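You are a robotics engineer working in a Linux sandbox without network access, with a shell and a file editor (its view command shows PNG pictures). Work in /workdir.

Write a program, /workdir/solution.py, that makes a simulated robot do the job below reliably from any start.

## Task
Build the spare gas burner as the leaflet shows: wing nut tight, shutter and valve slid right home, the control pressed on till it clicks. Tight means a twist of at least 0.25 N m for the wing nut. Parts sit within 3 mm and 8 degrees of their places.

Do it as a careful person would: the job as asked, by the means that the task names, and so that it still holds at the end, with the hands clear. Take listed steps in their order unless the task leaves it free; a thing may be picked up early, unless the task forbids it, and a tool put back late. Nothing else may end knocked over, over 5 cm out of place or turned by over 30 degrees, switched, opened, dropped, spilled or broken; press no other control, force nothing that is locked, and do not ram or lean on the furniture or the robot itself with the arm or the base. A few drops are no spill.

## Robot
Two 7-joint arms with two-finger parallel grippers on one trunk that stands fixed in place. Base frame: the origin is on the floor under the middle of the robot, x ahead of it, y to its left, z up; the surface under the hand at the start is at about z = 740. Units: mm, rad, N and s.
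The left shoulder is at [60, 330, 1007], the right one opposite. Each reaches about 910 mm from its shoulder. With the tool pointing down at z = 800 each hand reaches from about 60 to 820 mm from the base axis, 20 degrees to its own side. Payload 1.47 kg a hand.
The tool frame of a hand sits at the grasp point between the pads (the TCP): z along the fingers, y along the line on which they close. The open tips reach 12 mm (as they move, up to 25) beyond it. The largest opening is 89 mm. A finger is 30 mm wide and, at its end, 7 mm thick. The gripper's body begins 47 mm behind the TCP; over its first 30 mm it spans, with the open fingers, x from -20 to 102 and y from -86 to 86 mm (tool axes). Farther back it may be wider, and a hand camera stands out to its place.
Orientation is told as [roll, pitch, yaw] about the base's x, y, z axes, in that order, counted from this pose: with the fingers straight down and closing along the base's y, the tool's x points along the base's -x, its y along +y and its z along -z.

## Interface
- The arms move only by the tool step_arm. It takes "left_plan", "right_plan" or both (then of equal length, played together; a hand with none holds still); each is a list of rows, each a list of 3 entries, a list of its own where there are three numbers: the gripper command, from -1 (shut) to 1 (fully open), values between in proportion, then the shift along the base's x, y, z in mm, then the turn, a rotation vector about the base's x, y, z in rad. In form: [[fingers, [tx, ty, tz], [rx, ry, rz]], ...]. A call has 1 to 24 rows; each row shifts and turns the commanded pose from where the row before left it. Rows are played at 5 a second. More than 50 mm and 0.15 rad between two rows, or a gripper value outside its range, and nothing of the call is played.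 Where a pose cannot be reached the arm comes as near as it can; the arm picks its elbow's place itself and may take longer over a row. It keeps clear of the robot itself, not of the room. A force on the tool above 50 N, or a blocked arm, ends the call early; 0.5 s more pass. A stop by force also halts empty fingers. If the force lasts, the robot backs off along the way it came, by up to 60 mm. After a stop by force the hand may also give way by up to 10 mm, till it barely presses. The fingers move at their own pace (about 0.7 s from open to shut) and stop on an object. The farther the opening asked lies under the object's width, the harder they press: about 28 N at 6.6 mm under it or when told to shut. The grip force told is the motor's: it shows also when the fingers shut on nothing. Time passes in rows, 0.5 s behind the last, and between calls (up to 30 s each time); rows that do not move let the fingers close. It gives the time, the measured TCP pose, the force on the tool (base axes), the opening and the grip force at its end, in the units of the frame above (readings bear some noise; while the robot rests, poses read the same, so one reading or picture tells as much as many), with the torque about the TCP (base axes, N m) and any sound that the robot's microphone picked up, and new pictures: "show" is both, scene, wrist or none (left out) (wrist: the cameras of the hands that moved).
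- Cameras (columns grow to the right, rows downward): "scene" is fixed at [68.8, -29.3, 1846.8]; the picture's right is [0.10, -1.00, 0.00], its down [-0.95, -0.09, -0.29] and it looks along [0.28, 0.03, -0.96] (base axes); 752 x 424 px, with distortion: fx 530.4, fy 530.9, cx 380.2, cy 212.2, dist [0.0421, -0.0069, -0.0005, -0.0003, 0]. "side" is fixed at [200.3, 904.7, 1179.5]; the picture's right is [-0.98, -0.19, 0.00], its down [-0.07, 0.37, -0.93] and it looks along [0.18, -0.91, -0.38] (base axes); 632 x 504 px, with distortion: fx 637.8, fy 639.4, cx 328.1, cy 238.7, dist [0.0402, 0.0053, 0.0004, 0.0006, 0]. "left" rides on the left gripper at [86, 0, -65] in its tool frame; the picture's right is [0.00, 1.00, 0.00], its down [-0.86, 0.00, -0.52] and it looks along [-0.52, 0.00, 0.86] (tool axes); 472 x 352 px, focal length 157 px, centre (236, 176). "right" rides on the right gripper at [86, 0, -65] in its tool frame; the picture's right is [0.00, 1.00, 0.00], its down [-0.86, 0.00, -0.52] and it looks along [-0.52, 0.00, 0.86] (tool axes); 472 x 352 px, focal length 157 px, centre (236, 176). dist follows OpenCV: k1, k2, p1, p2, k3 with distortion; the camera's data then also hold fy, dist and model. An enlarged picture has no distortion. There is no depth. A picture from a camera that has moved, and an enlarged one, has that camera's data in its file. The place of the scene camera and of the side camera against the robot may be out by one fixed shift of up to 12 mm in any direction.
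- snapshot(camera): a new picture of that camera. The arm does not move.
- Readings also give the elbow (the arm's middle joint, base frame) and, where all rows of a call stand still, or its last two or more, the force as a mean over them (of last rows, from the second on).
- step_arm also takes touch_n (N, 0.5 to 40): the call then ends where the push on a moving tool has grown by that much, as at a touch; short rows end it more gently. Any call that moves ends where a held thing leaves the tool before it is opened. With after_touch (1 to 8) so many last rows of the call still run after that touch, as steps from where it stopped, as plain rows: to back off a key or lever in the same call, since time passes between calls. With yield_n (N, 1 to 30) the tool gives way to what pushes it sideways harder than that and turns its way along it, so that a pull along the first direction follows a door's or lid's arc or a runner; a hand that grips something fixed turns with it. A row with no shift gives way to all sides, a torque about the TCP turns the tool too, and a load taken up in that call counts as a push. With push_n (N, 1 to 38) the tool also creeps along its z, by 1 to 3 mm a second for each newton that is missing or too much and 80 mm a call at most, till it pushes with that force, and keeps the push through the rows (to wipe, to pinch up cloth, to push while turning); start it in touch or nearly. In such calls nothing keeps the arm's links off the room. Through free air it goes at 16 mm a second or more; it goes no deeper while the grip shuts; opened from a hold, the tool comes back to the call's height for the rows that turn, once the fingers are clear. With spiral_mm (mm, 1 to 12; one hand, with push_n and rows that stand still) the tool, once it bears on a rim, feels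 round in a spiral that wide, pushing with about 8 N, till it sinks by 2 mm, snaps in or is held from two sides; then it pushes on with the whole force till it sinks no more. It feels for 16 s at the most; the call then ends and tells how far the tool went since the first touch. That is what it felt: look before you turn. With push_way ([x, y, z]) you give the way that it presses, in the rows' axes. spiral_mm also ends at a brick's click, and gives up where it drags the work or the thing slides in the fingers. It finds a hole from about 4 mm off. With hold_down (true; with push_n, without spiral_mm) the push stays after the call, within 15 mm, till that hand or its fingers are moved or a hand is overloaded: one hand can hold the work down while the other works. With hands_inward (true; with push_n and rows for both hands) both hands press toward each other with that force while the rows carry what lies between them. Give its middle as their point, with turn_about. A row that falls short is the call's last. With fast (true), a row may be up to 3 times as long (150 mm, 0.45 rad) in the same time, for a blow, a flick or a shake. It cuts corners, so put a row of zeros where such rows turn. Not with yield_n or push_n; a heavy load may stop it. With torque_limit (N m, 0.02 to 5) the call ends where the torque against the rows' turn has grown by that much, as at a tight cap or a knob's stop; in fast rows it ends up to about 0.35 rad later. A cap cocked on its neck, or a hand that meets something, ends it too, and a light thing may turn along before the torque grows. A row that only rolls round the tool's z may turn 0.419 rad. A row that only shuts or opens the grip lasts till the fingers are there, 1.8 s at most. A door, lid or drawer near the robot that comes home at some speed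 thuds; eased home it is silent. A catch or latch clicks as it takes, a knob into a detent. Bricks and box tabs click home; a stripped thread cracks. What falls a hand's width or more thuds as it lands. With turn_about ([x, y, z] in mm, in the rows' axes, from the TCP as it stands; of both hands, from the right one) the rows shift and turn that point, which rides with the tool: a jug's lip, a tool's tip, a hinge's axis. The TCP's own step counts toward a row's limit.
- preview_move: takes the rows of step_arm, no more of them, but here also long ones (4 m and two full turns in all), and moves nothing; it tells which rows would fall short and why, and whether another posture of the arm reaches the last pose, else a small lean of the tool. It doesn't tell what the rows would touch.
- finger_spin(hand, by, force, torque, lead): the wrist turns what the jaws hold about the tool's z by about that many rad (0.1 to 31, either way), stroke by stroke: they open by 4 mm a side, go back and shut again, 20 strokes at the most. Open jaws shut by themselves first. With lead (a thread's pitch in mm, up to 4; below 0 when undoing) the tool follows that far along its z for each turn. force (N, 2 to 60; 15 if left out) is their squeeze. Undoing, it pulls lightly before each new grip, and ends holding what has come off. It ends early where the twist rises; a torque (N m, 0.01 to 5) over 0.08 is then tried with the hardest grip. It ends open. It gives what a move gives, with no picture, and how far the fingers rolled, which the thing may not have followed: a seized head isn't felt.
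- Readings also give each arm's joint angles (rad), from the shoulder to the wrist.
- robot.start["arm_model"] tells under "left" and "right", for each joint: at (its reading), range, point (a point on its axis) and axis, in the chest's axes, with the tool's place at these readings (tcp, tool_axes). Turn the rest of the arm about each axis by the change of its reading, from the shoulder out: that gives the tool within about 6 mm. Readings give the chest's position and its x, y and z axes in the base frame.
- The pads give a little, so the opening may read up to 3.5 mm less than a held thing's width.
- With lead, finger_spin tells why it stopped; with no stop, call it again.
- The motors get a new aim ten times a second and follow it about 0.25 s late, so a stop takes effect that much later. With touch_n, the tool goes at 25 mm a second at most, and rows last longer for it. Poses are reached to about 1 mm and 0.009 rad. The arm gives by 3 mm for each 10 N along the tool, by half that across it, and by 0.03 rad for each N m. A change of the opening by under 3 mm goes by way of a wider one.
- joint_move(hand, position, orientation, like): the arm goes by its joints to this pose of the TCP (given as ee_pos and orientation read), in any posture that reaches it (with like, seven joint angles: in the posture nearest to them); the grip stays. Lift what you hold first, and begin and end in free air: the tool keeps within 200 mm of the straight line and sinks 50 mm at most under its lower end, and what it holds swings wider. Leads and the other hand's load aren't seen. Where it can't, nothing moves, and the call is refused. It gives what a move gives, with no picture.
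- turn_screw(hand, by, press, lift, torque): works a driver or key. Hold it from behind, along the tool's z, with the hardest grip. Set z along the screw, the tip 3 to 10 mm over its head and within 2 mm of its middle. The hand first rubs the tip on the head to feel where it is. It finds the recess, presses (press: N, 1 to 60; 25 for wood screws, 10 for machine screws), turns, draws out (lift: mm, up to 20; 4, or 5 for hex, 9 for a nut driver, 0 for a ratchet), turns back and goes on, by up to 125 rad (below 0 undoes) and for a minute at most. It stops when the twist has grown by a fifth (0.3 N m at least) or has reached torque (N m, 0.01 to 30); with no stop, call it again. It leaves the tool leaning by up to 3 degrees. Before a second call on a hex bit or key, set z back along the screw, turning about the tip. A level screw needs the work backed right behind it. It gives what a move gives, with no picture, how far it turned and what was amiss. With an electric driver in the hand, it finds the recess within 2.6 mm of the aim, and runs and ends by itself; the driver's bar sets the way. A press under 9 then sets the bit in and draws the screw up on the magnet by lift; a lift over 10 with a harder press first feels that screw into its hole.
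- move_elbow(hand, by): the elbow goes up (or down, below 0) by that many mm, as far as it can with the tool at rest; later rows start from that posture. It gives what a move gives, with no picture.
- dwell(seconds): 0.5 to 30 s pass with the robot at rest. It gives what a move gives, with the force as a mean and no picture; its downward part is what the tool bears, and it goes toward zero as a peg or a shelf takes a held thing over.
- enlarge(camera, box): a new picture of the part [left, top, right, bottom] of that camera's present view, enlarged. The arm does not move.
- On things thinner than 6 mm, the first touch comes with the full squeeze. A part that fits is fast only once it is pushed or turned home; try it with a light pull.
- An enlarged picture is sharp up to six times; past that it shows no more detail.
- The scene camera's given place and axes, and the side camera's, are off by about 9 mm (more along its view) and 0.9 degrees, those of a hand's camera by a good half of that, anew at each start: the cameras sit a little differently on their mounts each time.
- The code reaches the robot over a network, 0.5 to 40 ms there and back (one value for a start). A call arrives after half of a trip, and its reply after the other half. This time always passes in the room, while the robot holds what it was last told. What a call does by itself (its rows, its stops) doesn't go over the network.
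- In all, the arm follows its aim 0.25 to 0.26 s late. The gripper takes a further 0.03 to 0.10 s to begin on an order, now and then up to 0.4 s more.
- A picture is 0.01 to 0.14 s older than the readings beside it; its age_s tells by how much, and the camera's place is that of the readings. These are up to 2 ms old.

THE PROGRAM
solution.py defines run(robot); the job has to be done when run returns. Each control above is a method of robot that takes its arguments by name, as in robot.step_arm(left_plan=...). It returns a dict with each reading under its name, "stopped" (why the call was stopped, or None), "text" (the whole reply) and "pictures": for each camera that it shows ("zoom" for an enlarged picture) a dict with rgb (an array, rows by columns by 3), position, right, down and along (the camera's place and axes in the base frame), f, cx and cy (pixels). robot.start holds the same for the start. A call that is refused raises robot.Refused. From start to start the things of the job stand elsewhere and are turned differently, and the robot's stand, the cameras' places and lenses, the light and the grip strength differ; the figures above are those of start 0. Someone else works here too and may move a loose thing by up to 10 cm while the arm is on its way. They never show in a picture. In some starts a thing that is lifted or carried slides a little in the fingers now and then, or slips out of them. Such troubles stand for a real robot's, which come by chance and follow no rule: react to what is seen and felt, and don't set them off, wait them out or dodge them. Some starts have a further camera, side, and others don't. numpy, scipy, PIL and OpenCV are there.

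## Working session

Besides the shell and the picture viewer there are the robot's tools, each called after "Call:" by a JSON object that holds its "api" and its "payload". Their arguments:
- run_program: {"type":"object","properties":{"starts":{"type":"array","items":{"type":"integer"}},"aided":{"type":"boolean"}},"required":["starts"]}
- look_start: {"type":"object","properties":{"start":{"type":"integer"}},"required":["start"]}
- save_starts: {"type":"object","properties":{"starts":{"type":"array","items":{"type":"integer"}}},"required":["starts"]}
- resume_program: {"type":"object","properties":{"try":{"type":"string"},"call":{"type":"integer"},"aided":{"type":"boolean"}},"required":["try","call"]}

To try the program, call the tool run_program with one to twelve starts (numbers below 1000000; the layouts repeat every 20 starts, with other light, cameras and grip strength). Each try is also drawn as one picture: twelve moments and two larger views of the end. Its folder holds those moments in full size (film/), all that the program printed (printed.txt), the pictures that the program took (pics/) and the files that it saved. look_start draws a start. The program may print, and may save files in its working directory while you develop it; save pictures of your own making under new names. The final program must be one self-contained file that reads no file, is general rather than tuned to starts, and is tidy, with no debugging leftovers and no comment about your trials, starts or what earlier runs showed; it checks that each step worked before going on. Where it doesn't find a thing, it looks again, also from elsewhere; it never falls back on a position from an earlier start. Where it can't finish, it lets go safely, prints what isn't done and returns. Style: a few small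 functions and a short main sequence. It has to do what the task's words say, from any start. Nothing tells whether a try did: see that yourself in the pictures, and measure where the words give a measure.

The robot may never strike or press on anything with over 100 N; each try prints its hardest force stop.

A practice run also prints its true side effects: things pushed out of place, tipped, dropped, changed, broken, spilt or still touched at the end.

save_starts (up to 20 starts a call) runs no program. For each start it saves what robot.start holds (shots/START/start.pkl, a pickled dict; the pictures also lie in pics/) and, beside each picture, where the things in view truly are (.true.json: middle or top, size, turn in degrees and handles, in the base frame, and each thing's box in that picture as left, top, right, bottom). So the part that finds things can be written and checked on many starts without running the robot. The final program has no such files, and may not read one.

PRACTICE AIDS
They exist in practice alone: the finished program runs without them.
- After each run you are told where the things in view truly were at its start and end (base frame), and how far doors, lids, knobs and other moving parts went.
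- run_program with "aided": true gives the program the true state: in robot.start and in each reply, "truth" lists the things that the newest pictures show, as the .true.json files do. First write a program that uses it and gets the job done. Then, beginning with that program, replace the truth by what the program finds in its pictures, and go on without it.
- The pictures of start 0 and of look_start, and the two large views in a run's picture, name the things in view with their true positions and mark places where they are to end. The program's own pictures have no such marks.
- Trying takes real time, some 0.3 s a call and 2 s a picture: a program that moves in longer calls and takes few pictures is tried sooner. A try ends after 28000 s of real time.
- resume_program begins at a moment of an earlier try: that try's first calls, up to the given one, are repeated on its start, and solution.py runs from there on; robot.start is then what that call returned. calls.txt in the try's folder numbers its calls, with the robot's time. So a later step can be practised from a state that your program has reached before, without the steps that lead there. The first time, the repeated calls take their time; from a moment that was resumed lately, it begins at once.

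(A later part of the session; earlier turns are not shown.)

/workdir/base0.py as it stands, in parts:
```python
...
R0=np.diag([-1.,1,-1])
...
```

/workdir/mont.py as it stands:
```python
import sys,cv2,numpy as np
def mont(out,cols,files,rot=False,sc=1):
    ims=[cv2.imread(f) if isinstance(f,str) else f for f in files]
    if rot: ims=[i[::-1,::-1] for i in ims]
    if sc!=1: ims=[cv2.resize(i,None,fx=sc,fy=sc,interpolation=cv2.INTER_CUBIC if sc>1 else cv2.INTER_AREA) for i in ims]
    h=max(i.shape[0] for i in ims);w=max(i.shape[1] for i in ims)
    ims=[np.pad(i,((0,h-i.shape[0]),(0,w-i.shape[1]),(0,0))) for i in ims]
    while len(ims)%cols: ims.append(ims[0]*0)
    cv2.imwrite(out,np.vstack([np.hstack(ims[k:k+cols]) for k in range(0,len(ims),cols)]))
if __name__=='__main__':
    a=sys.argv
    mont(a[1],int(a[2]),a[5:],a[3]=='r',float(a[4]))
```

View /workdir/pics/a.png

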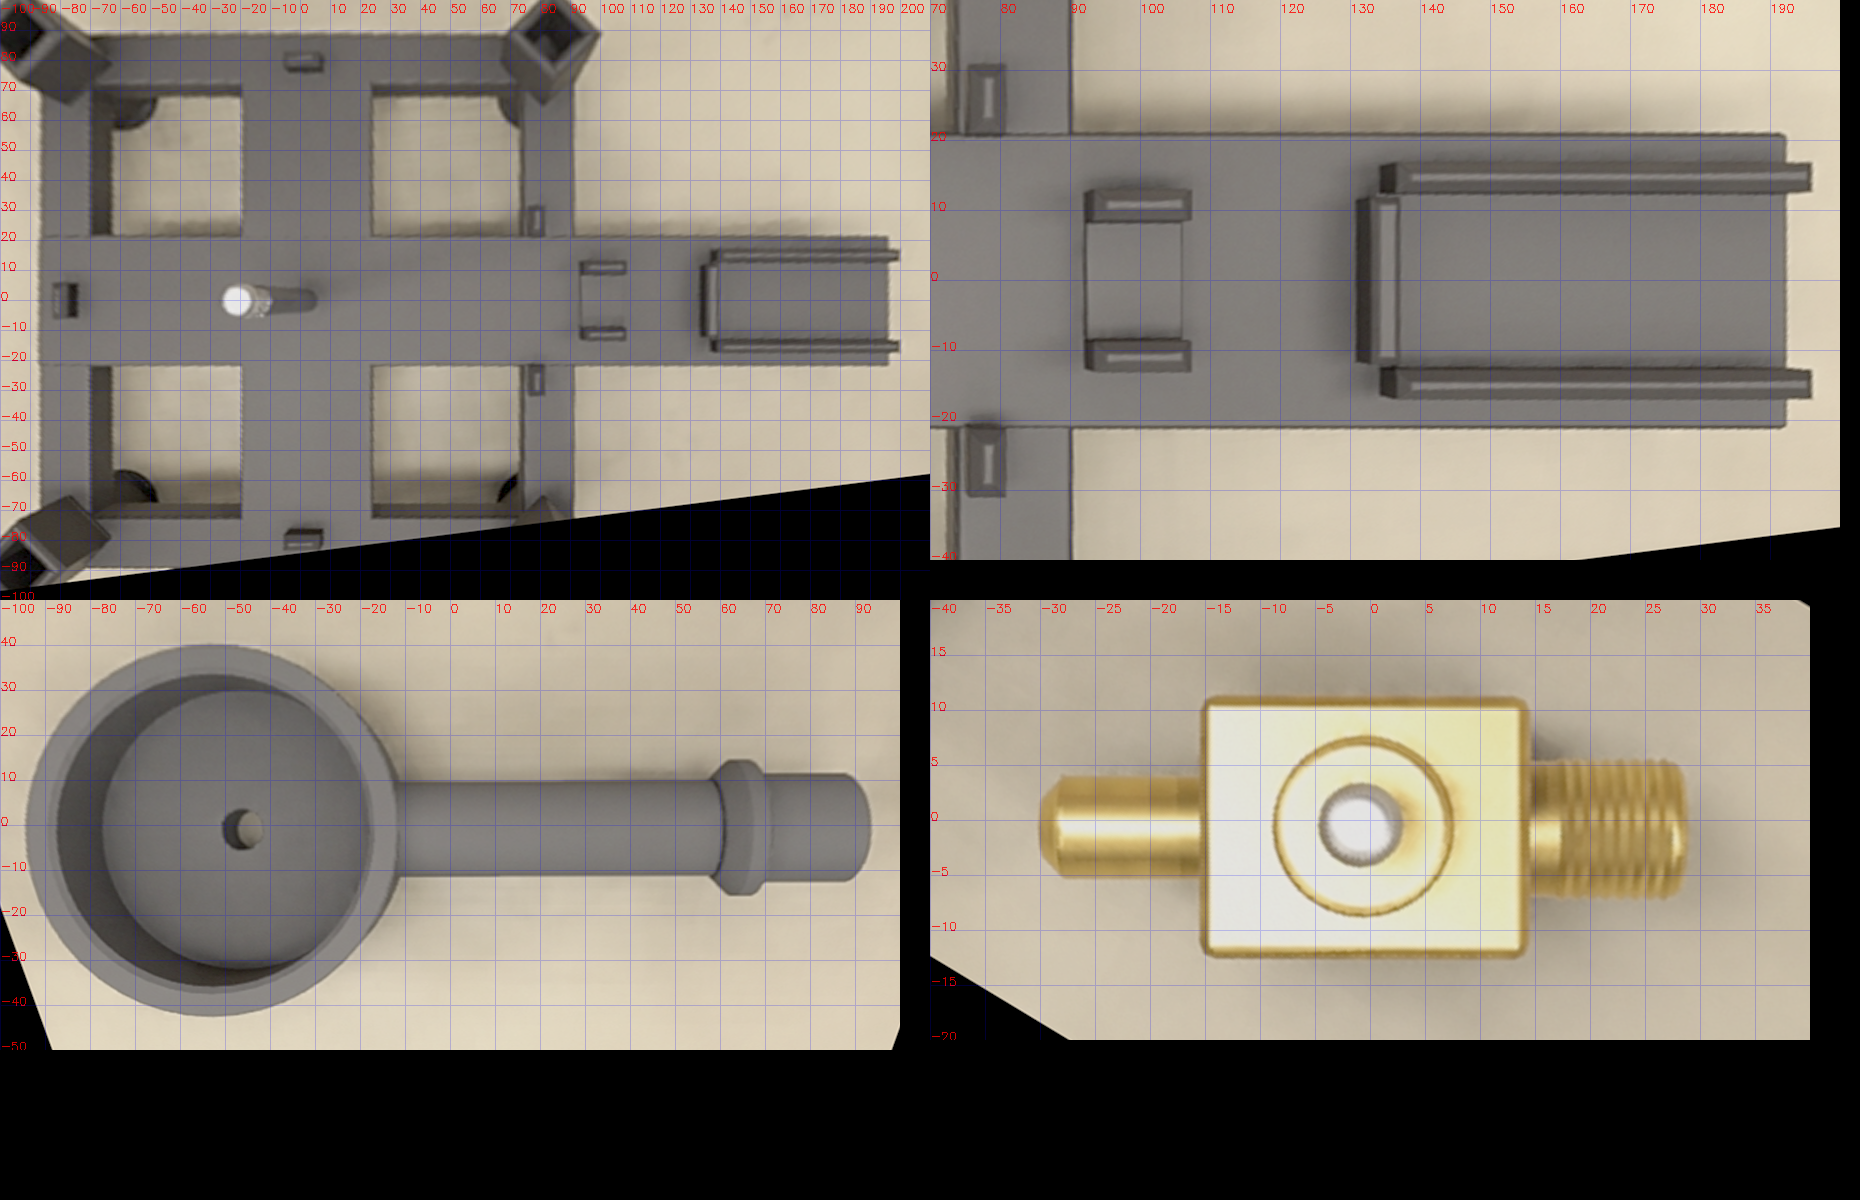

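```bash
mkdir -p /workdir/src; cd /workdir; cat > src/a_geom.py <<'E'
"""Builds the gas burner of the leaflet.

Every part is described by a small 3-D model whose edges are fitted to the pictures of the hand cameras:
on the bench, in the fingers and at its place. Poses are 4 x 4 matrices, lengths are mm, angles rad.
"""
import itertools

import cv2
import numpy as np
from scipy.spatial.transform import Rotation

PI = np.pi


# ---------------------------------------------------------------- poses

def shift(x=0.0, y=0.0, z=0.0):
    pose = np.eye(4)
    pose[:3, 3] = x, y, z
    return pose


def turn(x=0.0, y=0.0, z=0.0):
    pose = np.eye(4)
    pose[:3, :3] = cv2.Rodrigues(np.array([x, y, z], float))[0]
    return pose


def inverse(pose):
    return np.linalg.inv(pose)


def carry(pose, points):
    return np.asarray(points, float) @ pose[:3, :3].T + pose[:3, 3]


def nudged(pose, step):
    """The pose shifted by step[:3] and turned about its own origin by step[3:], both in base axes."""
    moved = turn(*step[3:6]) @ pose
    moved[:3, 3] = pose[:3, 3] + step[:3]
    return moved


def step_between(start, goal):
    rotation = Rotation.from_matrix(goal[:3, :3] @ start[:3, :3].T)
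    return np.r_[goal[:3, 3] - start[:3, 3], rotation.as_rotvec()]


def heading(pose):
    return np.arctan2(pose[1, 0], pose[0, 0])


def wrapped(angle):
    return (angle + PI) % (2 * PI) - PI


def length(vectors):
    return np.linalg.norm(vectors, axis=-1)


def unit(vectors):
    return vectors / (length(vectors)[..., None] + 1e-12)


# ---------------------------------------------------------------- shapes

def lathe(profile, sides=40, pose=np.eye(4)):
    """A solid turned about z from (radius, height) pairs, as a stack of rings."""
    angle = (np.arange(sides) + 0.5) * 2 * PI / sides
    grow = np.sqrt(2) if sides == 4 else 1 + (PI / sides) ** 2 / 3
    return carry(pose, [np.c_[grow * r * np.cos(angle), grow * r * np.sin(angle), np.full(sides, z)]
                        for r, z in profile])


def slab(outline, y0, y1):
    """A solid drawn along y from a convex, anticlockwise outline of (x, z) pairs."""
    outline = np.array(outline, float)
    middle = np.broadcast_to(outline.mean(0), outline.shape)
    return np.array([np.insert(ring, 1, y, axis=1)
                     for ring, y in ((middle, y1), (outline, y1), (outline, y0), (middle, y0))])


def block(x0, x1, y0, y1, z0, z1):
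    return slab([(x0, z0), (x1, z0), (x1, z1), (x0, z1)], y0, y1)


class Shape:
    """Triangles of some solids, and points along their edges with the two faces that meet there."""

    def __init__(self, solids, spacing=2.0):
        triangles, edges = [], []
        for a in solids:
            b, d = np.roll(a, -1, 1), np.roll(a, -1, 0)
            c = np.roll(b, -1, 0)
            normal = unit(np.cross(c - a, d - b))
            triangles += [np.stack(t, 2).reshape(-1, 3, 3) for t in ((a, b, c), (a, c, d))]
            edges += [np.stack((a, end, normal, np.roll(normal, 1, axis)), 2).reshape(-1, 4, 3)
                      for end, axis in ((b, 0), (d, 1))]
        triangles, self.edges = np.concatenate(triangles), np.concatenate(edges)
        normals = np.cross(triangles[:, 1] - triangles[:, 0], triangles[:, 2] - triangles[:, 0])
        real = length(normals) > 1e-6
        self.triangles, self.normals = triangles[real], unit(normals[real])
        self.levels = np.sum(self.normals * self.triangles[:, 0], 1)
        self.corners = np.unique(self.triangles.reshape(-1, 3), axis=0)
        self.middle = (self.corners.min(0) + self.corners.max(0)) / 2
        self.radius = length(self.corners - self.middle).max()
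        bend = np.sum(self.edges[:, 2] * self.edges[:, 3], 1)
        sizes = length(self.edges[:, 1] - self.edges[:, 0]) * (bend < 0.9999)
        ends = np.cumsum(sizes)
        marks = np.arange(spacing / 2, ends[-1], spacing)
        self.edge_of = np.searchsorted(ends, marks)
        self.share = 1 - (ends[self.edge_of] - marks) / sizes[self.edge_of]
        start, end, self.left, self.right = self.edges[self.edge_of].transpose(1, 0, 2)
        self.points, self.tangents = start + (end - start) * self.share[:, None], unit(end - start)
        self.sharp = bend[self.edge_of] < 0.85

    def cast(self, eye, points):
        """For rays from the eye to the points: the first triangle met (or -1), and how far before the point."""
        facing = np.flatnonzero(self.normals @ eye - self.levels > 1e-3)
        if not len(facing) or not len(points):
            return np.full(len(points), -1), np.full(len(points), -np.inf)
        to_weights = np.linalg.inv(self.triangles[facing] - eye).astype(np.float32)
        rays = (points - eye).astype(np.float32)
        a, b, c = (rays @ np.ascontiguousarray(to_weights[:, :, k].T) for k in range(3))
        nearness = (a + b + c) * (np.minimum(np.minimum(a, b), c) > -1e-5)
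        first, best = nearness.argmax(1), nearness.max(1)
        return np.where(best > 0, facing[first], -1), length(rays) * (1 - 1 / np.maximum(best, 1e-6))

    def visible_edges(self, eye):
        """The edge points that show from the eye, and which of them stand against the background."""
        left, right = (np.sum(n * (eye - self.points), 1) > 0 for n in (self.left, self.right))
        chosen = np.flatnonzero((left != right) | (self.sharp & left))
        chosen = chosen[self.cast(eye, self.points[chosen])[1] < 0.7]
        points = self.points[chosen]
        aside = 0.5 * unit(np.cross(self.tangents[chosen], points - eye))
        one, other = self.cast(eye, points + aside)[0], self.cast(eye, points - aside)[0]
        outline = (one < 0) | (other < 0)
        flush = ((np.sum(self.normals[one] * self.normals[other], 1) > 0.95)
                 & (np.abs(self.levels[one] - self.levels[other]) < 0.6))
        shown = outline | ~flush
        return chosen[shown], outline[shown]
E
cat > pm.py <<'E'
exec(open('src/a_geom.py').read())
import pickle,sys
from types import SimpleNamespace as NS
from mont import mont
AX=turn(y=PI/2)
def stand(p):
    s=[block(-p.out,p.end,-p.arm,p.arm,p.pl,p.deck),block(-p.arm,p.arm,-p.out,p.out,p.pl,p.deck),
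       lathe([(0,p.deck),(p.sr,p.deck),(p.sr,p.st-p.sc),(p.sr2,p.st),(0,p.st)],16),
       block(p.stop0,p.stop1,-12,12,p.deck,p.stopz)]
    for k in range(4):
        c=turn(z=k*PI/2)@shift(p.c,p.c)@turn(z=PI/4)
        s+=[carry(turn(z=k*PI/2),block(p.inn,p.out,-80,80,p.barz,p.deck)),
            lathe([(0,3),(p.so,3),(p.so,p.sz),(p.si,p.sz),(p.si,45),(0,45)],4,c),
            lathe([(0,0),(p.fr,0),(p.fr,p.fz),(0,p.fz)],16,c)]
    for g in(1,-1):
        s+=[block(p.rail0,p.end,g*p.ry-p.rw,g*p.ry+p.rw,p.deck,p.rz),block(p.p0,p.p1,g*p.py-p.rw,g*p.py+p.rw,p.deck,p.pz)]
    return s
def casting(p):
    return [lathe([(p.h,p.b),(p.R,p.b),(p.R,p.top),(p.r,p.top),(p.r,p.fl),(p.h,p.fl)]),
      lathe([(0,36),(p.tr,36),(p.tr,p.c0),(p.cr,p.c1),(p.cr,p.c2),(p.er,p.c2),(p.er,p.end),(0,p.end)],24,shift(z=p.tz)@AX),
      block(p.f0,p.f1,-p.fw,p.fw,0,16)]
def valve(p):
    return [block(-p.x,p.x,-p.y,p.y,0,p.z),lathe([(0,p.z),(p.cr,p.z),(p.cr,p.cz),(p.sr,p.cz),(p.sr,p.sz),(0,p.sz)],20),
      lathe([(0,-p.ne),(p.nr2,-p.ne),(p.nr,-p.nc),(p.nr,-p.x),(0,-p.x)],16,shift(z=p.nz)@AX),
      lathe([(0,p.x),(p.tr,p.x),(p.tr,p.te),(0,p.te)],16,shift(z=p.tz)@AX)]
def pan(p): return [lathe([(p.h,0),(p.R0,0),(p.R,p.top),(p.r,p.top),(p.r0,p.fl),(p.h,p.fl)],48)]
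def ring(p): return [lathe([(p.r,0),(p.s,0),(p.s,p.z),(p.R,p.z),(p.R,p.top),(p.r,p.top)])]
def cap(p): return [lathe([(p.h,0),(p.R,0),(p.R,p.z),(p.r,p.z2),(p.r,p.top),(p.h,p.top)])]
def control(p): return [lathe([(0,0),(p.R,0),(p.R,p.z),(p.r,p.z),(p.r,p.z2),(p.r2,p.top),(0,p.top)],32)]
def nut(p):
    w=slab([(p.x0,p.z0),(p.x1,p.z1),(p.x2,p.z2),(p.x3,p.z3),(p.x4,p.z4),(p.x0,p.z5)],-p.t,p.t)
    return [lathe([(p.h,0),(p.R,0),(p.R,p.top),(p.h,p.top)],24),w,carry(turn(z=PI),w)]
def shutter(p):
    return [lathe([(p.r,-p.l),(p.R,-p.l),(p.R,p.l),(p.r,p.l)],32,shift(z=p.z)@AX)]
def rest(p):
    return [block(-p.a,p.a,-p.a,p.a,0,p.z),block(-p.a,p.a,p.b,p.a,p.z,p.top),block(-p.a,p.a,-p.a,-p.b,p.z,p.top),lathe([(13,-10),(16.3,-10),(16.3,10),(13,10)],32,shift(z=21.3)@AX)]
def shield(p):
    a=np.r_[np.linspace(p.n,360-p.n,46),360-p.n+.01,360,360+p.n-.01]*PI/180;low=np.r_[np.zeros(46),[p.nz]*3]
    return [np.array([np.c_[r*np.cos(a),r*np.sin(a),z] for r,z in((p.r,low),(p.R,low),(p.R,low*0+p.top),(p.r,low*0+p.top))])]
def support(p):
    return [block(-p.w,p.w,-p.w,p.w,0,p.z0),slab([(-p.l,p.z1),(-p.w,p.z0),(p.w,p.z0),(p.w,p.top),(-p.l,p.top)],-p.w2,p.w2)]
def P(x,y,yaw,z=740): return shift(x,y,z)@turn(z=np.radians(yaw))
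M=dict(
stand=(stand,dict(out=89,inn=72,end=196,arm=22,pl=36,deck=40,sr=4,sr2=3,sc=1,st=110,stop0=133,stop1=137,stopz=46,c=80,barz=26,so=9.7,sz=70,si=7,fr=13,fz=3,rail0=137,ry=15,rw=2,rz=49,p0=93,p1=107,py=11,pz=50),P(493.3,120.4,-97),('stand','stud','rail','sock'),3),
casting=(casting,dict(h=5,b=12,R=38,top=38,r=32,fl=17,tr=10.5,c0=107,cr=15,c1=111,c2=116,er=12,end=135,tz=26,f0=94,f1=106,fw=8),P(297,151,-90),('casting','tube','bowl'),1.5),
valve=(valve,dict(x=15,y=12,z=41,cr=8,cz=47,sr=3.5,sz=59,ne=31,nr2=3,nr=5,nc=29,nz=30,tr=7,te=30,tz=24),P(311,-124,-59),('valve',),1),
pan=(pan,dict(h=5,R0=58,R=62,top=14,r=59,r0=56,fl=3),P(333,-416,0),('pan',),2),
ring=(ring,dict(r=27,s=31,z=5,R=40,top=17),P(521,-183,0),('ring',),2),
cap=(cap,dict(h=4.7,R=41,z=3,z2=3.5,r=13,top=13.5),P(516,-307,0),('cap',),1.5),
control=(control,dict(R=15.7,z=11,r=15,z2=16,r2=13,top=18),P(265,-294,0),('control',),1),
nut=(nut,dict(h=4,R=8.3,top=10,x0=6,z0=2,x1=15,z1=5,x2=19.5,z2=13,x3=17,z3=19,x4=13,z4=18,z5=10,t=2),P(375,-119,-12),('nut',),.7),
shutter=(shutter,dict(r=13,R=16.3,l=10,z=21.3),P(307,-47,-106),('shutter',),1),
rest=(rest,dict(a=20,z=5,b=12,top=10),P(307,-47,-106),('shutter',),1),
shield=(shield,dict(n=13,nz=48,r=72,R=75,top=60),P(451,452,168),('shield',),3),
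support=(support,dict(w=6,w2=6,z0=73,z1=84,top=92,l=58),P(284,397,174,747)@turn(y=-.035),('support','holder'),1.5),
)
def prep(l):
    im=np.sqrt(l['rgb'].astype('f4')+8)*16
    l['im']=cv2.GaussianBlur(im,(0,0),.8);T=np.eye(4);T[:3]=np.c_[l['right'],l['down'],l['along'],l['position']]
    T[:3,:3]=Rotation.from_matrix(T[:3,:3]).as_matrix();l['T']=T;return l
def proj(l,T,X):
    q=carry(inverse(T),X);return q[:,:2]/q[:,2:]*l['f']+[l['cx']-.5,l['cy']-.5]
def measure(l,uv,n,sig):
    R=int(2.5*sig)+2;s=np.arange(-R,R+1);t=n[:,::-1]*[1,-1]
    pr=sum(cv2.remap(l['im'],(uv[:,None]+s[None,:,None]*n[:,None]+k*t[:,None]).astype('f4'),None,cv2.INTER_LINEAR,borderMode=cv2.BORDER_REPLICATE) for k in(-1.5,0,1.5))/3
    g=length(pr[:,2:]-pr[:,:-2])/2;a,b,c=g[:,:-2],g[:,1:-1],g[:,2:];s=s[2:-2]
    sc=((b>=a)&(b>c)&(b>2.5))*np.sqrt(b)*np.exp(-.5*(s/sig)**2);k=sc.argmax(1);i=np.arange(len(k))
    a,b,c=a[i,k],b[i,k],c[i,k];d=s[k]+np.clip(.5*(a-c)/(a-2*b+c-1e-6),-.5,.5)
    return d,(sc[i,k]>0)*np.minimum(b/12,1)/(1+(d/(.5*sig))**2)
def fit(name,views,HE,cal=False,dof=(0,1,5),perview=0,sigs=(3,2,1.5,1,.7,.5,.5,.4,.4),fixed=()):
    fn,par,pose,_,sp=M[name];par=dict(par);keys=list(par);PV=np.zeros((len(views),6))
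    for sig in sigs:
        sh=Shape(fn(NS(**par)),sp);dP=[]
        for k in keys:
            e=Shape(fn(NS(**{**par,k:par[k]+.01})),sp).edges[sh.edge_of];dP.append((e[:,0]+(e[:,1]-e[:,0])*sh.share[:,None]))
        n0=len(keys);N=n0+18+6*len(views);H=np.zeros((N,N));g=np.zeros(N);res=[];ov=[]
        for vi,l in enumerate(views):
            he=HE[l['hand']]+PV[vi];cam=lambda h:l['T']@shift(*h[:3])@turn(*h[3:]);T=cam(he)
            idx,outl=sh.visible_edges(carry(inverse(pose),T[:3,3]));X=carry(pose,sh.points[idx]);uv=proj(l,T,X)
            ok=(uv>4).all(1)&(uv<np.array(l['rgb'].shape[1::-1])-5).all(1);idx,X,uv=idx[ok],X[ok],uv[ok]
            if not len(idx): continue
            t=unit(proj(l,T,carry(pose,sh.points[idx]+.1*sh.tangents[idx]))-uv);n=t[:,::-1]*[1,-1]
            sc=l['f']/np.median(carry(inverse(T),X)[:,2]);d,w=measure(l,uv,n,max(sig*sc,1.2));J=np.zeros((len(d),N))
            for k in range(n0): J[:,k]=((proj(l,T,carry(pose,dP[k][idx]))-uv)*n).sum(1)/.01
            for k in range(6):
                e=np.eye(6)[k]*1e-4
                J[:,n0+k]=((proj(l,T,carry(nudged(pose,e),sh.points[idx]))-uv)*n).sum(1)/1e-4
                J[:,n0+18+6*vi+k]=J[:,n0+6+6*(l['hand']=='left')+k]=((proj(l,cam(he+e),X)-uv)*n).sum(1)/1e-4
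            H+=J.T@(J*w[:,None]);g+=J.T@(w*d);res.append(np.median(abs(d[w>0]))/sc if (w>0).any() else 9)
            if sig==sigs[-1]:
                im=cv2.resize(l['rgb'][:,:,::-1],None,fx=1.3,fy=1.3)
                for q,ww in zip(uv,w): cv2.circle(im,tuple((((q+.5)*1.3-.5)*16).astype(int)),12,(0,255,0) if ww>.3 else (255,0,255),-1,cv2.LINE_AA,4)
                ov.append(im)
        pr=np.r_[[1e9 if k in fixed else 20 for k in keys],[1e-3 if k in dof else 1e14 for k in range(6)],[1e-1 if cal else 1e14]*12,np.tile([1,1,1,1e5,1e5,1e5],len(views))*(perview or 1e12)]
        g[n0+18:]-=pr[n0+18:]*PV.ravel()
        x=np.linalg.solve(H+np.diag(pr),g)
        for k,v in zip(keys,x): par[k]+=v
        pose=nudged(pose,x[n0:n0+6]);HE['right']=HE['right']+x[n0+6:n0+12];HE['left']=HE['left']+x[n0+12:n0+18];PV+=x[n0+18:].reshape(-1,6)
    print(name,{k:round(float(v),2) for k,v in par.items()},'\n  pose',np.round(pose[:3,3],2),np.round(np.degrees(heading(pose)),2),np.round(pose[:3,2],3),'res',np.round(np.median(res),3))
    return par,pose,ov,PV
np.set_printoptions(suppress=True,linewidth=160)
if __name__=='__main__':
    L=pickle.load(open('runs/005_start0/log.pkl','rb'))
    HE={'right':np.array([-4.2,.1,-.35,.002,-.0004,-.003]),'left':np.array([0,-1,4,-.008,-.002,.002])}
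    V=[prep(l) for l in L if l['name'] in M['stand'][3]]
    par,pose,ov,_=fit('stand',V,HE,True,sigs=(4,3,3,2,2,1.5,1,1,.7,.5,.5,.4),dof=(0,1,2,5),fixed=('deck',));print(HE)
    pickle.dump(HE,open('he1.pkl','wb'))
    mont('pics/a.png',3,[ov[i] for i in(0,6,7,8,10,22,28,61,70)])
    M['stand']=(stand,par,pose,0,3)
    V=[l for l in V if l['name']=='stand']
    PV=fit('stand',V,HE,False,perview=10,sigs=(1,.7,.5,.5),fixed=list(par))[3]
    for l,v in zip(V,PV):
        p,R=l['pose'];T=np.eye(4);T[:3,:3]=R;T[:3,3]=p
        nom=np.eye(4);nom[:3]=np.c_[[0,1,0],[-.8565,0,-.5161],[-.5161,0,.8565],[86.5,0,-65]]
        print(np.round(v*[1,1,1,1e3,1e3,1e3],2),np.round(step_between(np.eye(4),inverse(l['T'])@T@nom)*[1,1,1,1e3,1e3,1e3],2))
E
time python3 pm.py
```

```text
stand {'out': 89.44, 'inn': 72.44, 'end': 194.47, 'arm': 21.64, 'pl': 35.8, 'deck': 40.0, 'sr': 3.84, 'sr2': 3.7, 'sc': 0.09, 'st': 110.19, 'stop0': 131.38, 'stop1': 132.25, 'stopz': 46.81, 'c': 79.02, 'barz': 22.98, 'so': 10.15, 'sz': 71.07, 'si': 8.45, 'fr': 13.64, 'fz': 0.41, 'rail0': 134.74, 'ry': 14.79, 'rw': 2.14, 'rz': 47.69, 'p0': 91.17, 'p1': 105.06, 'py': 10.72, 'pz': 49.72} 
  pose [493.1  118.65 739.06] -97.08 [0. 0. 1.] res 0.245
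{'right': array([-4.21095545, -1.23337974,  2.30561826,  0.00204421, -0.00079477, -0.00133187]), 'left': array([-0.46762416, -3.4427008 , 10.7231791 , -0.01400547, -0.00036876,  0.00330361])}
stand {'out': 89.44, 'inn': 72.44, 'end': 194.47, 'arm': 21.64, 'pl': 35.8, 'deck': 40.0, 'sr': 3.84, 'sr2': 3.7, 'sc': 0.09, 'st': 110.19, 'stop0': 131.38, 'stop1': 132.25, 'stopz': 46.81, 'c': 79.02, 'barz': 22.98, 'so': 10.15, 'sz': 71.07, 'si': 8.45, 'fr': 13.64, 'fz': 0.41, 'rail0': 134.74, 'ry': 14.79, 'rw': 2.14, 'rz': 47.69, 'p0': 91.17, 'p1': 105.06, 'py': 10.72, 'pz': 49.72} 
  pose [493.26 118.62 739.06] -97.08 [0. 0. 1.] res 0.333
[ 0.13  0.16 -0.2  -0.41 -0.32  0.05] [-0.    0.21 -0.02 -1.33 -0.37  1.52]
[ 0.21 -0.14 -0.75 -0.49  0.83 -0.44] [ 0.04 -0.25  0.02 -1.89 -0.02  1.04]
[-0.17  0.13 -0.29 -0.95  0.33  1.28] [0.33 0.36 0.16 0.67 0.97 1.48]
[ 0.03  0.03 -0.63  0.14 -0.04  0.44] [ 0.28 -0.22 -0.49  0.59  0.03  2.92]
[ 0.31  0.35  0.03 -0.87  0.37  1.07] [ 0.83  0.45 -0.07  2.62  1.09  2.7 ]
[ 0.32 -0.08 -0.08  0.05 -0.36  0.65] [ 0.4  -0.43 -0.26  2.08  1.15  1.14]
[-0.07 -0.11  0.11  0.22 -0.57 -0.79] [-0.34 -0.68 -0.29  2.44  0.1   0.98]
[ 0.08 -0.32 -0.45 -0.17 -0.59 -0.78] [-0.31 -0.65 -0.4   1.9  -2.17  1.75]
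[ 0.05 -0.11  0.03 -0.11  0.08  0.15] [ 0.56 -0.26 -0.03  0.62  0.89  0.72]
[ 0.18  0.09 -0.14  0.13 -0.08  0.11] [ 0.27  0.69 -0.43 -1.19 -0.62  0.86]
[-0.   -0.   -0.64 -0.19 -0.05  0.77] [-0.03  0.38 -0.52 -0.58 -0.48  1.02]
[-0.15  0.06 -0.73 -0.76 -0.24  0.2 ] [-0.39  0.5  -0.39 -0.16 -0.73 -0.32]
[-0.21 -0.07  0.03 -0.39  0.29 -1.17] [-0.44  0.17 -0.46  0.17 -1.19 -0.04]
[-0.22 -0.09 -0.2   0.08 -0.13 -1.55] [-0.48 -0.06 -0.86  2.38 -1.21 -0.51]
[-0.17  0.17 -0.07  0.28 -0.43 -0.93] [-0.09 -0.05 -1.08  2.89 -0.39  0.81]
[ 0.01  0.27 -0.02 -0.13 -0.57  0.25] [-0.03  0.4  -0.61  1.7  -1.75  1.37]
real	0m24.874s
user	0m39.354s
sys	0m8.749s
```

View /workdir/pics/a.png

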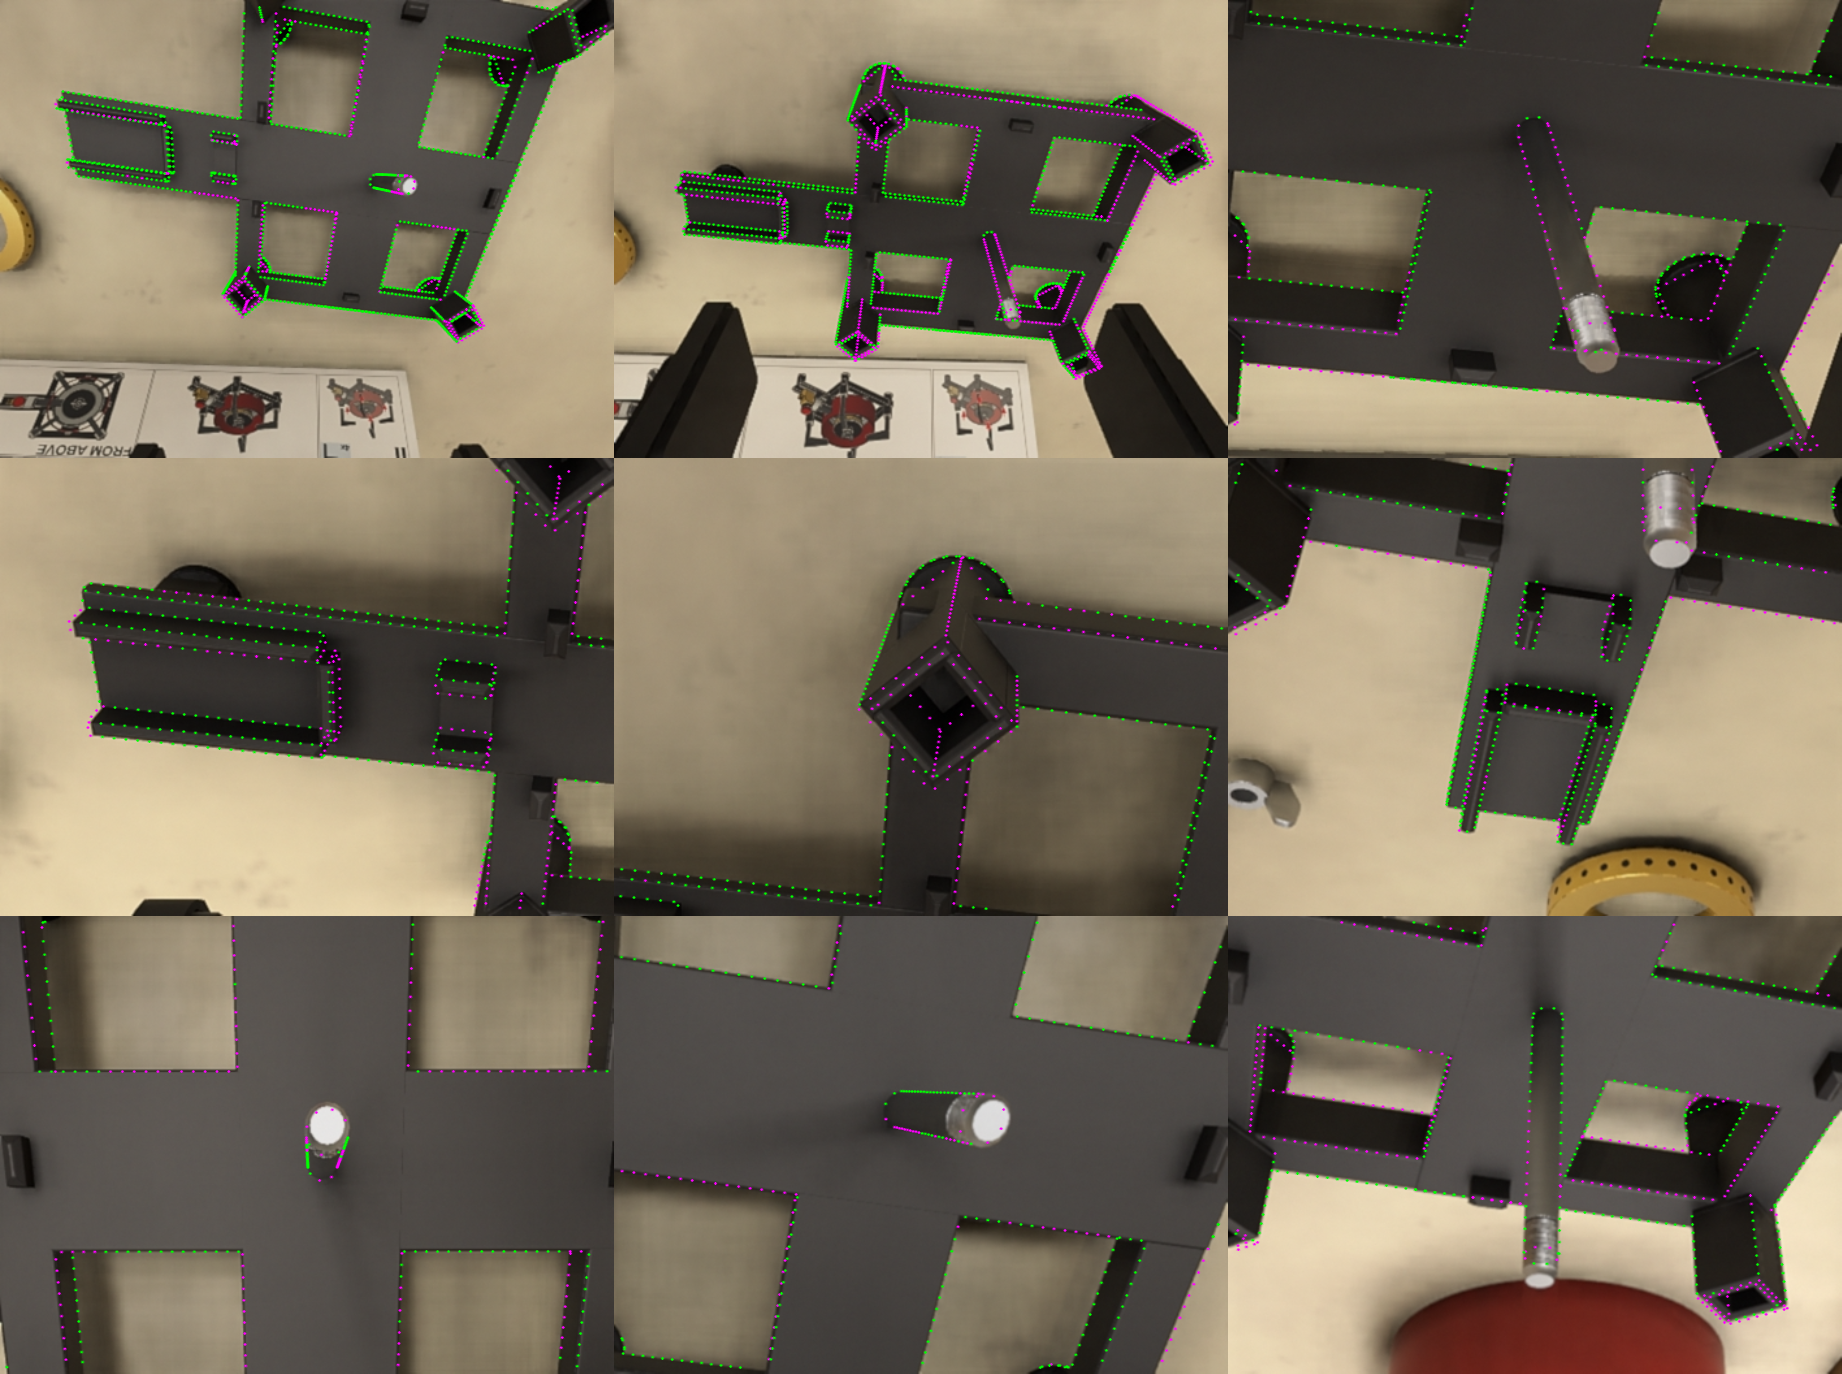

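```bash
cd /workdir; cat > pm2.py <<'E'
from pm import *
import pm
def fit2(name,views,HE,cal=0,intr=0,dof=(0,1,5),perpose=0,sigs=(1,.7,.5,.5,.4,.3,.3),fixed=(),IN=None,quiet=False):
    fn,par,pose,_,sp=M[name];par=dict(par);keys=list(par)
    gid={};G=[gid.setdefault(tuple(l['pose'][0]),len(gid)) for l in views];PV=np.zeros((len(gid),6));HE=np.array(HE);IN=np.zeros(3) if IN is None else np.array(IN)
    for it,sig in enumerate(sigs):
        sh=Shape(fn(NS(**par)),sp);dP=[]
        for k in keys:
            e=Shape(fn(NS(**{**par,k:par[k]+.01})),sp).edges[sh.edge_of];dP.append((e[:,0]+(e[:,1]-e[:,0])*sh.share[:,None]))
        n0=len(keys);N=n0+15+6*len(gid);H=np.zeros((N,N));g=np.zeros(N);res=[];ov=[]
        for vi,l in zip(G,views):
            def pj(T,X,IN=IN):
                q=carry(inverse(T),X);return q[:,:2]/q[:,2:]*l['f']*(1+IN[0])+[l['cx']-.5+IN[1],l['cy']-.5+IN[2]]
            he=HE+PV[vi];cam=lambda h:l['T']@shift(*h[:3])@turn(*h[3:]);T=cam(he)
            idx,outl=sh.visible_edges(carry(inverse(pose),T[:3,3]));X=carry(pose,sh.points[idx]);uv=pj(T,X)
            ok=(uv>4).all(1)&(uv<np.array(l['rgb'].shape[1::-1])-5).all(1);idx,X,uv=idx[ok],X[ok],uv[ok]
            if not len(idx): continue
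            t=unit(pj(T,carry(pose,sh.points[idx]+.1*sh.tangents[idx]))-uv);n=t[:,::-1]*[1,-1]
            sc=l['f']/np.median(carry(inverse(T),X)[:,2]);d,w=measure(l,uv,n,max(sig*sc,1.2));J=np.zeros((len(d),N))
            for k in range(n0): J[:,k]=((pj(T,carry(pose,dP[k][idx]))-uv)*n).sum(1)/.01
            for k in range(6):
                e=np.eye(6)[k]*1e-4
                J[:,n0+k]=((pj(T,carry(nudged(pose,e),sh.points[idx]))-uv)*n).sum(1)/1e-4
                J[:,n0+15+6*vi+k]=J[:,n0+6+k]=((pj(cam(he+e),X)-uv)*n).sum(1)/1e-4
                if k<3: J[:,n0+12+k]=((pj(T,X,IN+e[:3])-uv)*n).sum(1)/1e-4
            H+=J.T@(J*w[:,None]);g+=J.T@(w*d);res.append(np.median(abs(d[w>0]))/sc if (w>0).any() else 9)
            if it==len(sigs)-1:
                im=l['rgb'][:,:,::-1].copy()
                for q,ww in zip(uv,w): cv2.circle(im,tuple((q*16).astype(int)),10,(0,255,0) if ww>.3 else (255,0,255),-1,cv2.LINE_AA,4)
                ov.append(im)
        pr=np.r_[[1e9 if k in fixed else 20 for k in keys],[1e-3 if k in dof else 1e14 for k in range(6)],[1e-1 if cal else 1e14]*6,[1e-1 if intr else 1e15]*3,np.tile([1,1,1,1e5,1e5,1e5],len(gid))*(perpose or 1e12)]
        g[n0+15:]-=pr[n0+15:]*PV.ravel()
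        x=np.linalg.solve(H+np.diag(pr),g)
        for k,v in zip(keys,x): par[k]+=v
        pose=nudged(pose,x[n0:n0+6]);HE=HE+x[n0+6:n0+12];IN=IN+x[n0+12:n0+15];PV+=x[n0+15:].reshape(-1,6)
    print(name,'' if quiet else {k:round(float(v),2) for k,v in par.items()},'\n  pose',np.round(pose[:3,3],2),np.round(np.degrees(heading(pose)),2),np.round(pose[:3,2],4),'res',np.round(np.median(res),3),'HE',np.round(HE,4),'IN',np.round(IN,4))
    return par,pose,ov,PV,HE,IN
if __name__=='__main__':
    L=pickle.load(open('runs/005_start0/log.pkl','rb'));HE=pickle.load(open('he1.pkl','rb'))
    par={'out': 89.44, 'inn': 72.44, 'end': 194.47, 'arm': 21.64, 'pl': 35.8, 'deck': 40.0, 'sr': 3.9, 'sr2': 3, 'sc': 1.5, 'st': 111.5, 'stop0': 131.38, 'stop1': 135.25, 'stopz': 46.81, 'c': 79.02, 'barz': 22.98, 'so': 10.15, 'sz': 71.07, 'si': 7, 'fr': 13.64, 'fz': 3, 'rail0': 134.74, 'ry': 14.79, 'rw': 2.14, 'rz': 47.69, 'p0': 91.17, 'p1': 105.06, 'py': 10.72, 'pz': 49.72} 
    M['stand']=(stand,par,P(493.1,118.65,-97.08,739),M['stand'][3],3)
    for h in('right','left'):
        V=[prep(l) for l in L if l['name'] in M['stand'][3] and l['hand']==h]
        fit2('stand',V,HE[h],1,0,range(6),0,fixed=('deck',),quiet=True)
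        fit2('stand',V,HE[h],1,1,range(6),0,fixed=('deck',),quiet=True)
        r=fit2('stand',V,HE[h],1,1,range(6),10,fixed=('deck',));print(np.round(r[3]*[1,1,1,1e3,1e3,1e3],2))
E
time python3 pm2.py
```

```text
stand  
  pose [493.   118.77 739.54] -97.08 [0.0029 0.0002 1.    ] res 0.24 HE [-3.9771 -0.939   1.6995  0.0021 -0.0016 -0.0018] IN [-0. -0. -0.]
stand  
  pose [493.02 118.78 739.47] -97.09 [ 0.0029 -0.0002  1.    ] res 0.24 HE [-4.0038 -0.9044  2.5454  0.0025 -0.0017 -0.0017] IN [-0.0032 -0.0855 -0.0321]
stand {'out': 89.96, 'inn': 73.04, 'end': 195.84, 'arm': 21.88, 'pl': 35.73, 'deck': 40.0, 'sr': 3.89, 'sr2': 3.01, 'sc': 1.02, 'st': 111.65, 'stop0': 132.02, 'stop1': 136.25, 'stopz': 47.33, 'c': 79.53, 'barz': 22.64, 'so': 10.28, 'sz': 70.02, 'si': 7.21, 'fr': 13.84, 'fz': 0.28, 'rail0': 135.63, 'ry': 14.9, 'rw': 2.18, 'rz': 47.62, 'p0': 91.77, 'p1': 105.67, 'py': 10.81, 'pz': 49.75} 
  pose [493.34 119.06 739.31] -97.24 [ 0.0018 -0.0006  1.    ] res 0.226 HE [-3.7791 -0.7424  0.5646  0.0021 -0.0031  0.0007] IN [-0.0013 -0.1276 -0.0587]
[[ 0.11  0.58  0.21  0.06 -0.47 -0.63]
 [ 0.32 -0.3  -0.49  0.44 -0.08  0.51]
 [-0.02 -0.07 -0.17 -0.83 -0.07  0.86]
 [-0.21  0.31  0.15  1.53  0.95 -0.14]
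 [ 0.08  0.07  0.27 -0.21  0.2   0.27]
 [ 0.14 -0.23 -0.04  0.16  0.05 -0.06]
 [-0.29 -0.03  0.23 -0.3  -0.22 -0.55]
 [ 0.07 -0.37 -0.17  0.41 -0.18 -0.28]
 [-0.2   0.05  0.01 -1.26 -0.18  0.02]]
stand  
  pose [493.05 118.35 738.86] -97.08 [0.003  0.0006 1.    ] res 0.233 HE [-0.8872 -3.0233 10.9931 -0.012   0.0009  0.0035] IN [-0.  0. -0.]
stand  
  pose [493.08 118.36 738.86] -97.08 [0.0031 0.0003 1.    ] res 0.237 HE [-0.9103 -3.0585 11.8387 -0.0119  0.001   0.0037] IN [-0.0039  0.1113 -0.1386]
stand {'out': 89.81, 'inn': 72.5, 'end': 195.1, 'arm': 21.7, 'pl': 35.74, 'deck': 40.0, 'sr': 3.89, 'sr2': 3.02, 'sc': 0.99, 'st': 112.04, 'stop0': 131.7, 'stop1': 135.05, 'stopz': 46.94, 'c': 79.21, 'barz': 23.69, 'so': 10.11, 'sz': 69.57, 'si': 6.48, 'fr': 13.49, 'fz': 0.66, 'rail0': 135.13, 'ry': 14.84, 'rw': 2.12, 'rz': 47.55, 'p0': 91.46, 'p1': 105.31, 'py': 10.76, 'pz': 49.74} 
  pose [493.21 118.49 739.1 ] -97.08 [0.0017 0.0001 1.    ] res 0.234 HE [-0.6235 -2.8227 10.8164 -0.0124  0.0001  0.0031] IN [-0.004   0.1369 -0.1365]
[[-0.09  0.19  0.1  -0.42  0.35 -0.24]
 [-0.02 -0.16 -0.21  0.24  0.05  1.08]
 [ 0.05 -0.07 -0.34 -0.4  -0.23 -0.49]
 [-0.12  0.05  0.22  0.49  0.14 -0.59]
 [-0.15 -0.02  0.17  0.7   0.64  0.15]
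 [ 0.29 -0.19  0.09 -0.65 -0.72 -0.3 ]
 [ 0.04  0.21 -0.03  0.04 -0.23  0.38]]
real	0m34.798s
user	0m50.478s
sys	0m17.102s
```

```bash
cd /workdir; export OMP_NUM_THREADS=1 OPENBLAS_NUM_THREADS=1; python3 - <<'E'
s=open('pm.py').read()
s=s.replace("block(-p.arm,p.arm,-p.out,p.out,p.pl,p.deck)","block(-p.arm2,p.arm2,-p.out,p.out,p.pl2,p.deck)")
s=s.replace("im=np.sqrt(l['rgb'].astype('f4')+8)*16","im=l['rgb'].astype('f4')")
s=s.replace("lathe([(0,3),(p.so,3),(p.so,p.sz),(p.si,p.sz),(p.si,45),(0,45)],4,c)","lathe([(0,3),(p.lo,3),(p.lo,40),(p.so,40.1),(p.so,p.sz),(p.si,p.sz),(p.si,45),(0,45)],4,c)")
open('pm.py','w').write(s)
E
cat > pm3.py <<'E'
from pm2 import *
L=pickle.load(open('runs/005_start0/log.pkl','rb'));HE=pickle.load(open('he1.pkl','rb'))
par={'out': 89.8, 'inn': 72.8, 'end': 195.5, 'arm': 21.64,'arm2':22,'pl2':36,'lo':10, 'pl': 35.8, 'deck': 40.0, 'sr': 3.9, 'sr2': 3, 'sc': 1, 'st': 112, 'stop0': 132, 'stop1': 136, 'stopz': 47, 'c': 79.5, 'barz': 22.98, 'so': 10.15, 'sz': 70, 'si': 7, 'fr': 13.64, 'fz': 3, 'rail0': 135.5, 'ry': 14.79, 'rw': 2.14, 'rz': 47.69, 'p0': 91.7, 'p1': 105.6, 'py': 10.72, 'pz': 49.72} 
M['stand']=(stand,par,P(493.3,118.8,-97.1,739.3),M['stand'][3],3)
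h='right'
V=[prep(l) for l in L if l['name'] in M['stand'][3] and l['hand']==h]
r=fit2('stand',V,HE[h],1,0,range(6),3,fixed=('deck','fz'),sigs=[2]*5+[1.3]*6+[.8]*5+[.5]*3);print(np.round(r[3]*[1,1,1,1e3,1e3,1e3],2))
mont('pics/a.png',3,[r[2][i] for i in(7,10,11,22,25,45)],sc=1.3)
E
time python3 pm3.py
```

```text
stand {'out': 89.48, 'inn': 72.69, 'end': 194.6, 'arm': 21.77, 'arm2': 21.85, 'pl2': 36.12, 'lo': 10.1, 'pl': 35.87, 'deck': 40.0, 'sr': 3.88, 'sr2': 3.0, 'sc': 3.08, 'st': 116.37, 'stop0': 131.16, 'stop1': 134.31, 'stopz': 47.59, 'c': 79.03, 'barz': 22.57, 'so': 10.31, 'sz': 69.35, 'si': 7.84, 'fr': 13.82, 'fz': 3.0, 'rail0': 134.77, 'ry': 14.8, 'rw': 2.19, 'rz': 47.71, 'p0': 91.2, 'p1': 104.99, 'py': 10.73, 'pz': 49.86} 
  pose [493.25 118.73 739.99] -97.21 [0.0023 0.0002 1.    ] res 0.167 HE [-3.7655 -0.6297  1.3183  0.0022 -0.0028  0.0001] IN [-0. -0.  0.]
[[ 0.07  0.28 -0.02  0.92 -0.23 -0.38]
 [ 0.22  0.04 -0.45  0.08  0.02  0.29]
 [ 0.07 -0.09 -0.14 -1.36 -0.3   0.65]
 [-0.28  0.42  0.39  0.57  0.99 -0.33]
 [ 0.11  0.07 -0.03  0.02  0.07  0.22]
 [ 0.19 -0.19  0.15  0.09 -0.17 -0.31]
 [-0.38 -0.01  0.21  0.22  0.05 -0.27]
 [ 0.17 -0.27 -0.07 -0.28 -0.37 -0.21]
 [-0.17 -0.24 -0.05 -0.25 -0.06  0.34]]
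real	0m23.339s
user	0m13.699s
sys	0m9.573s
```

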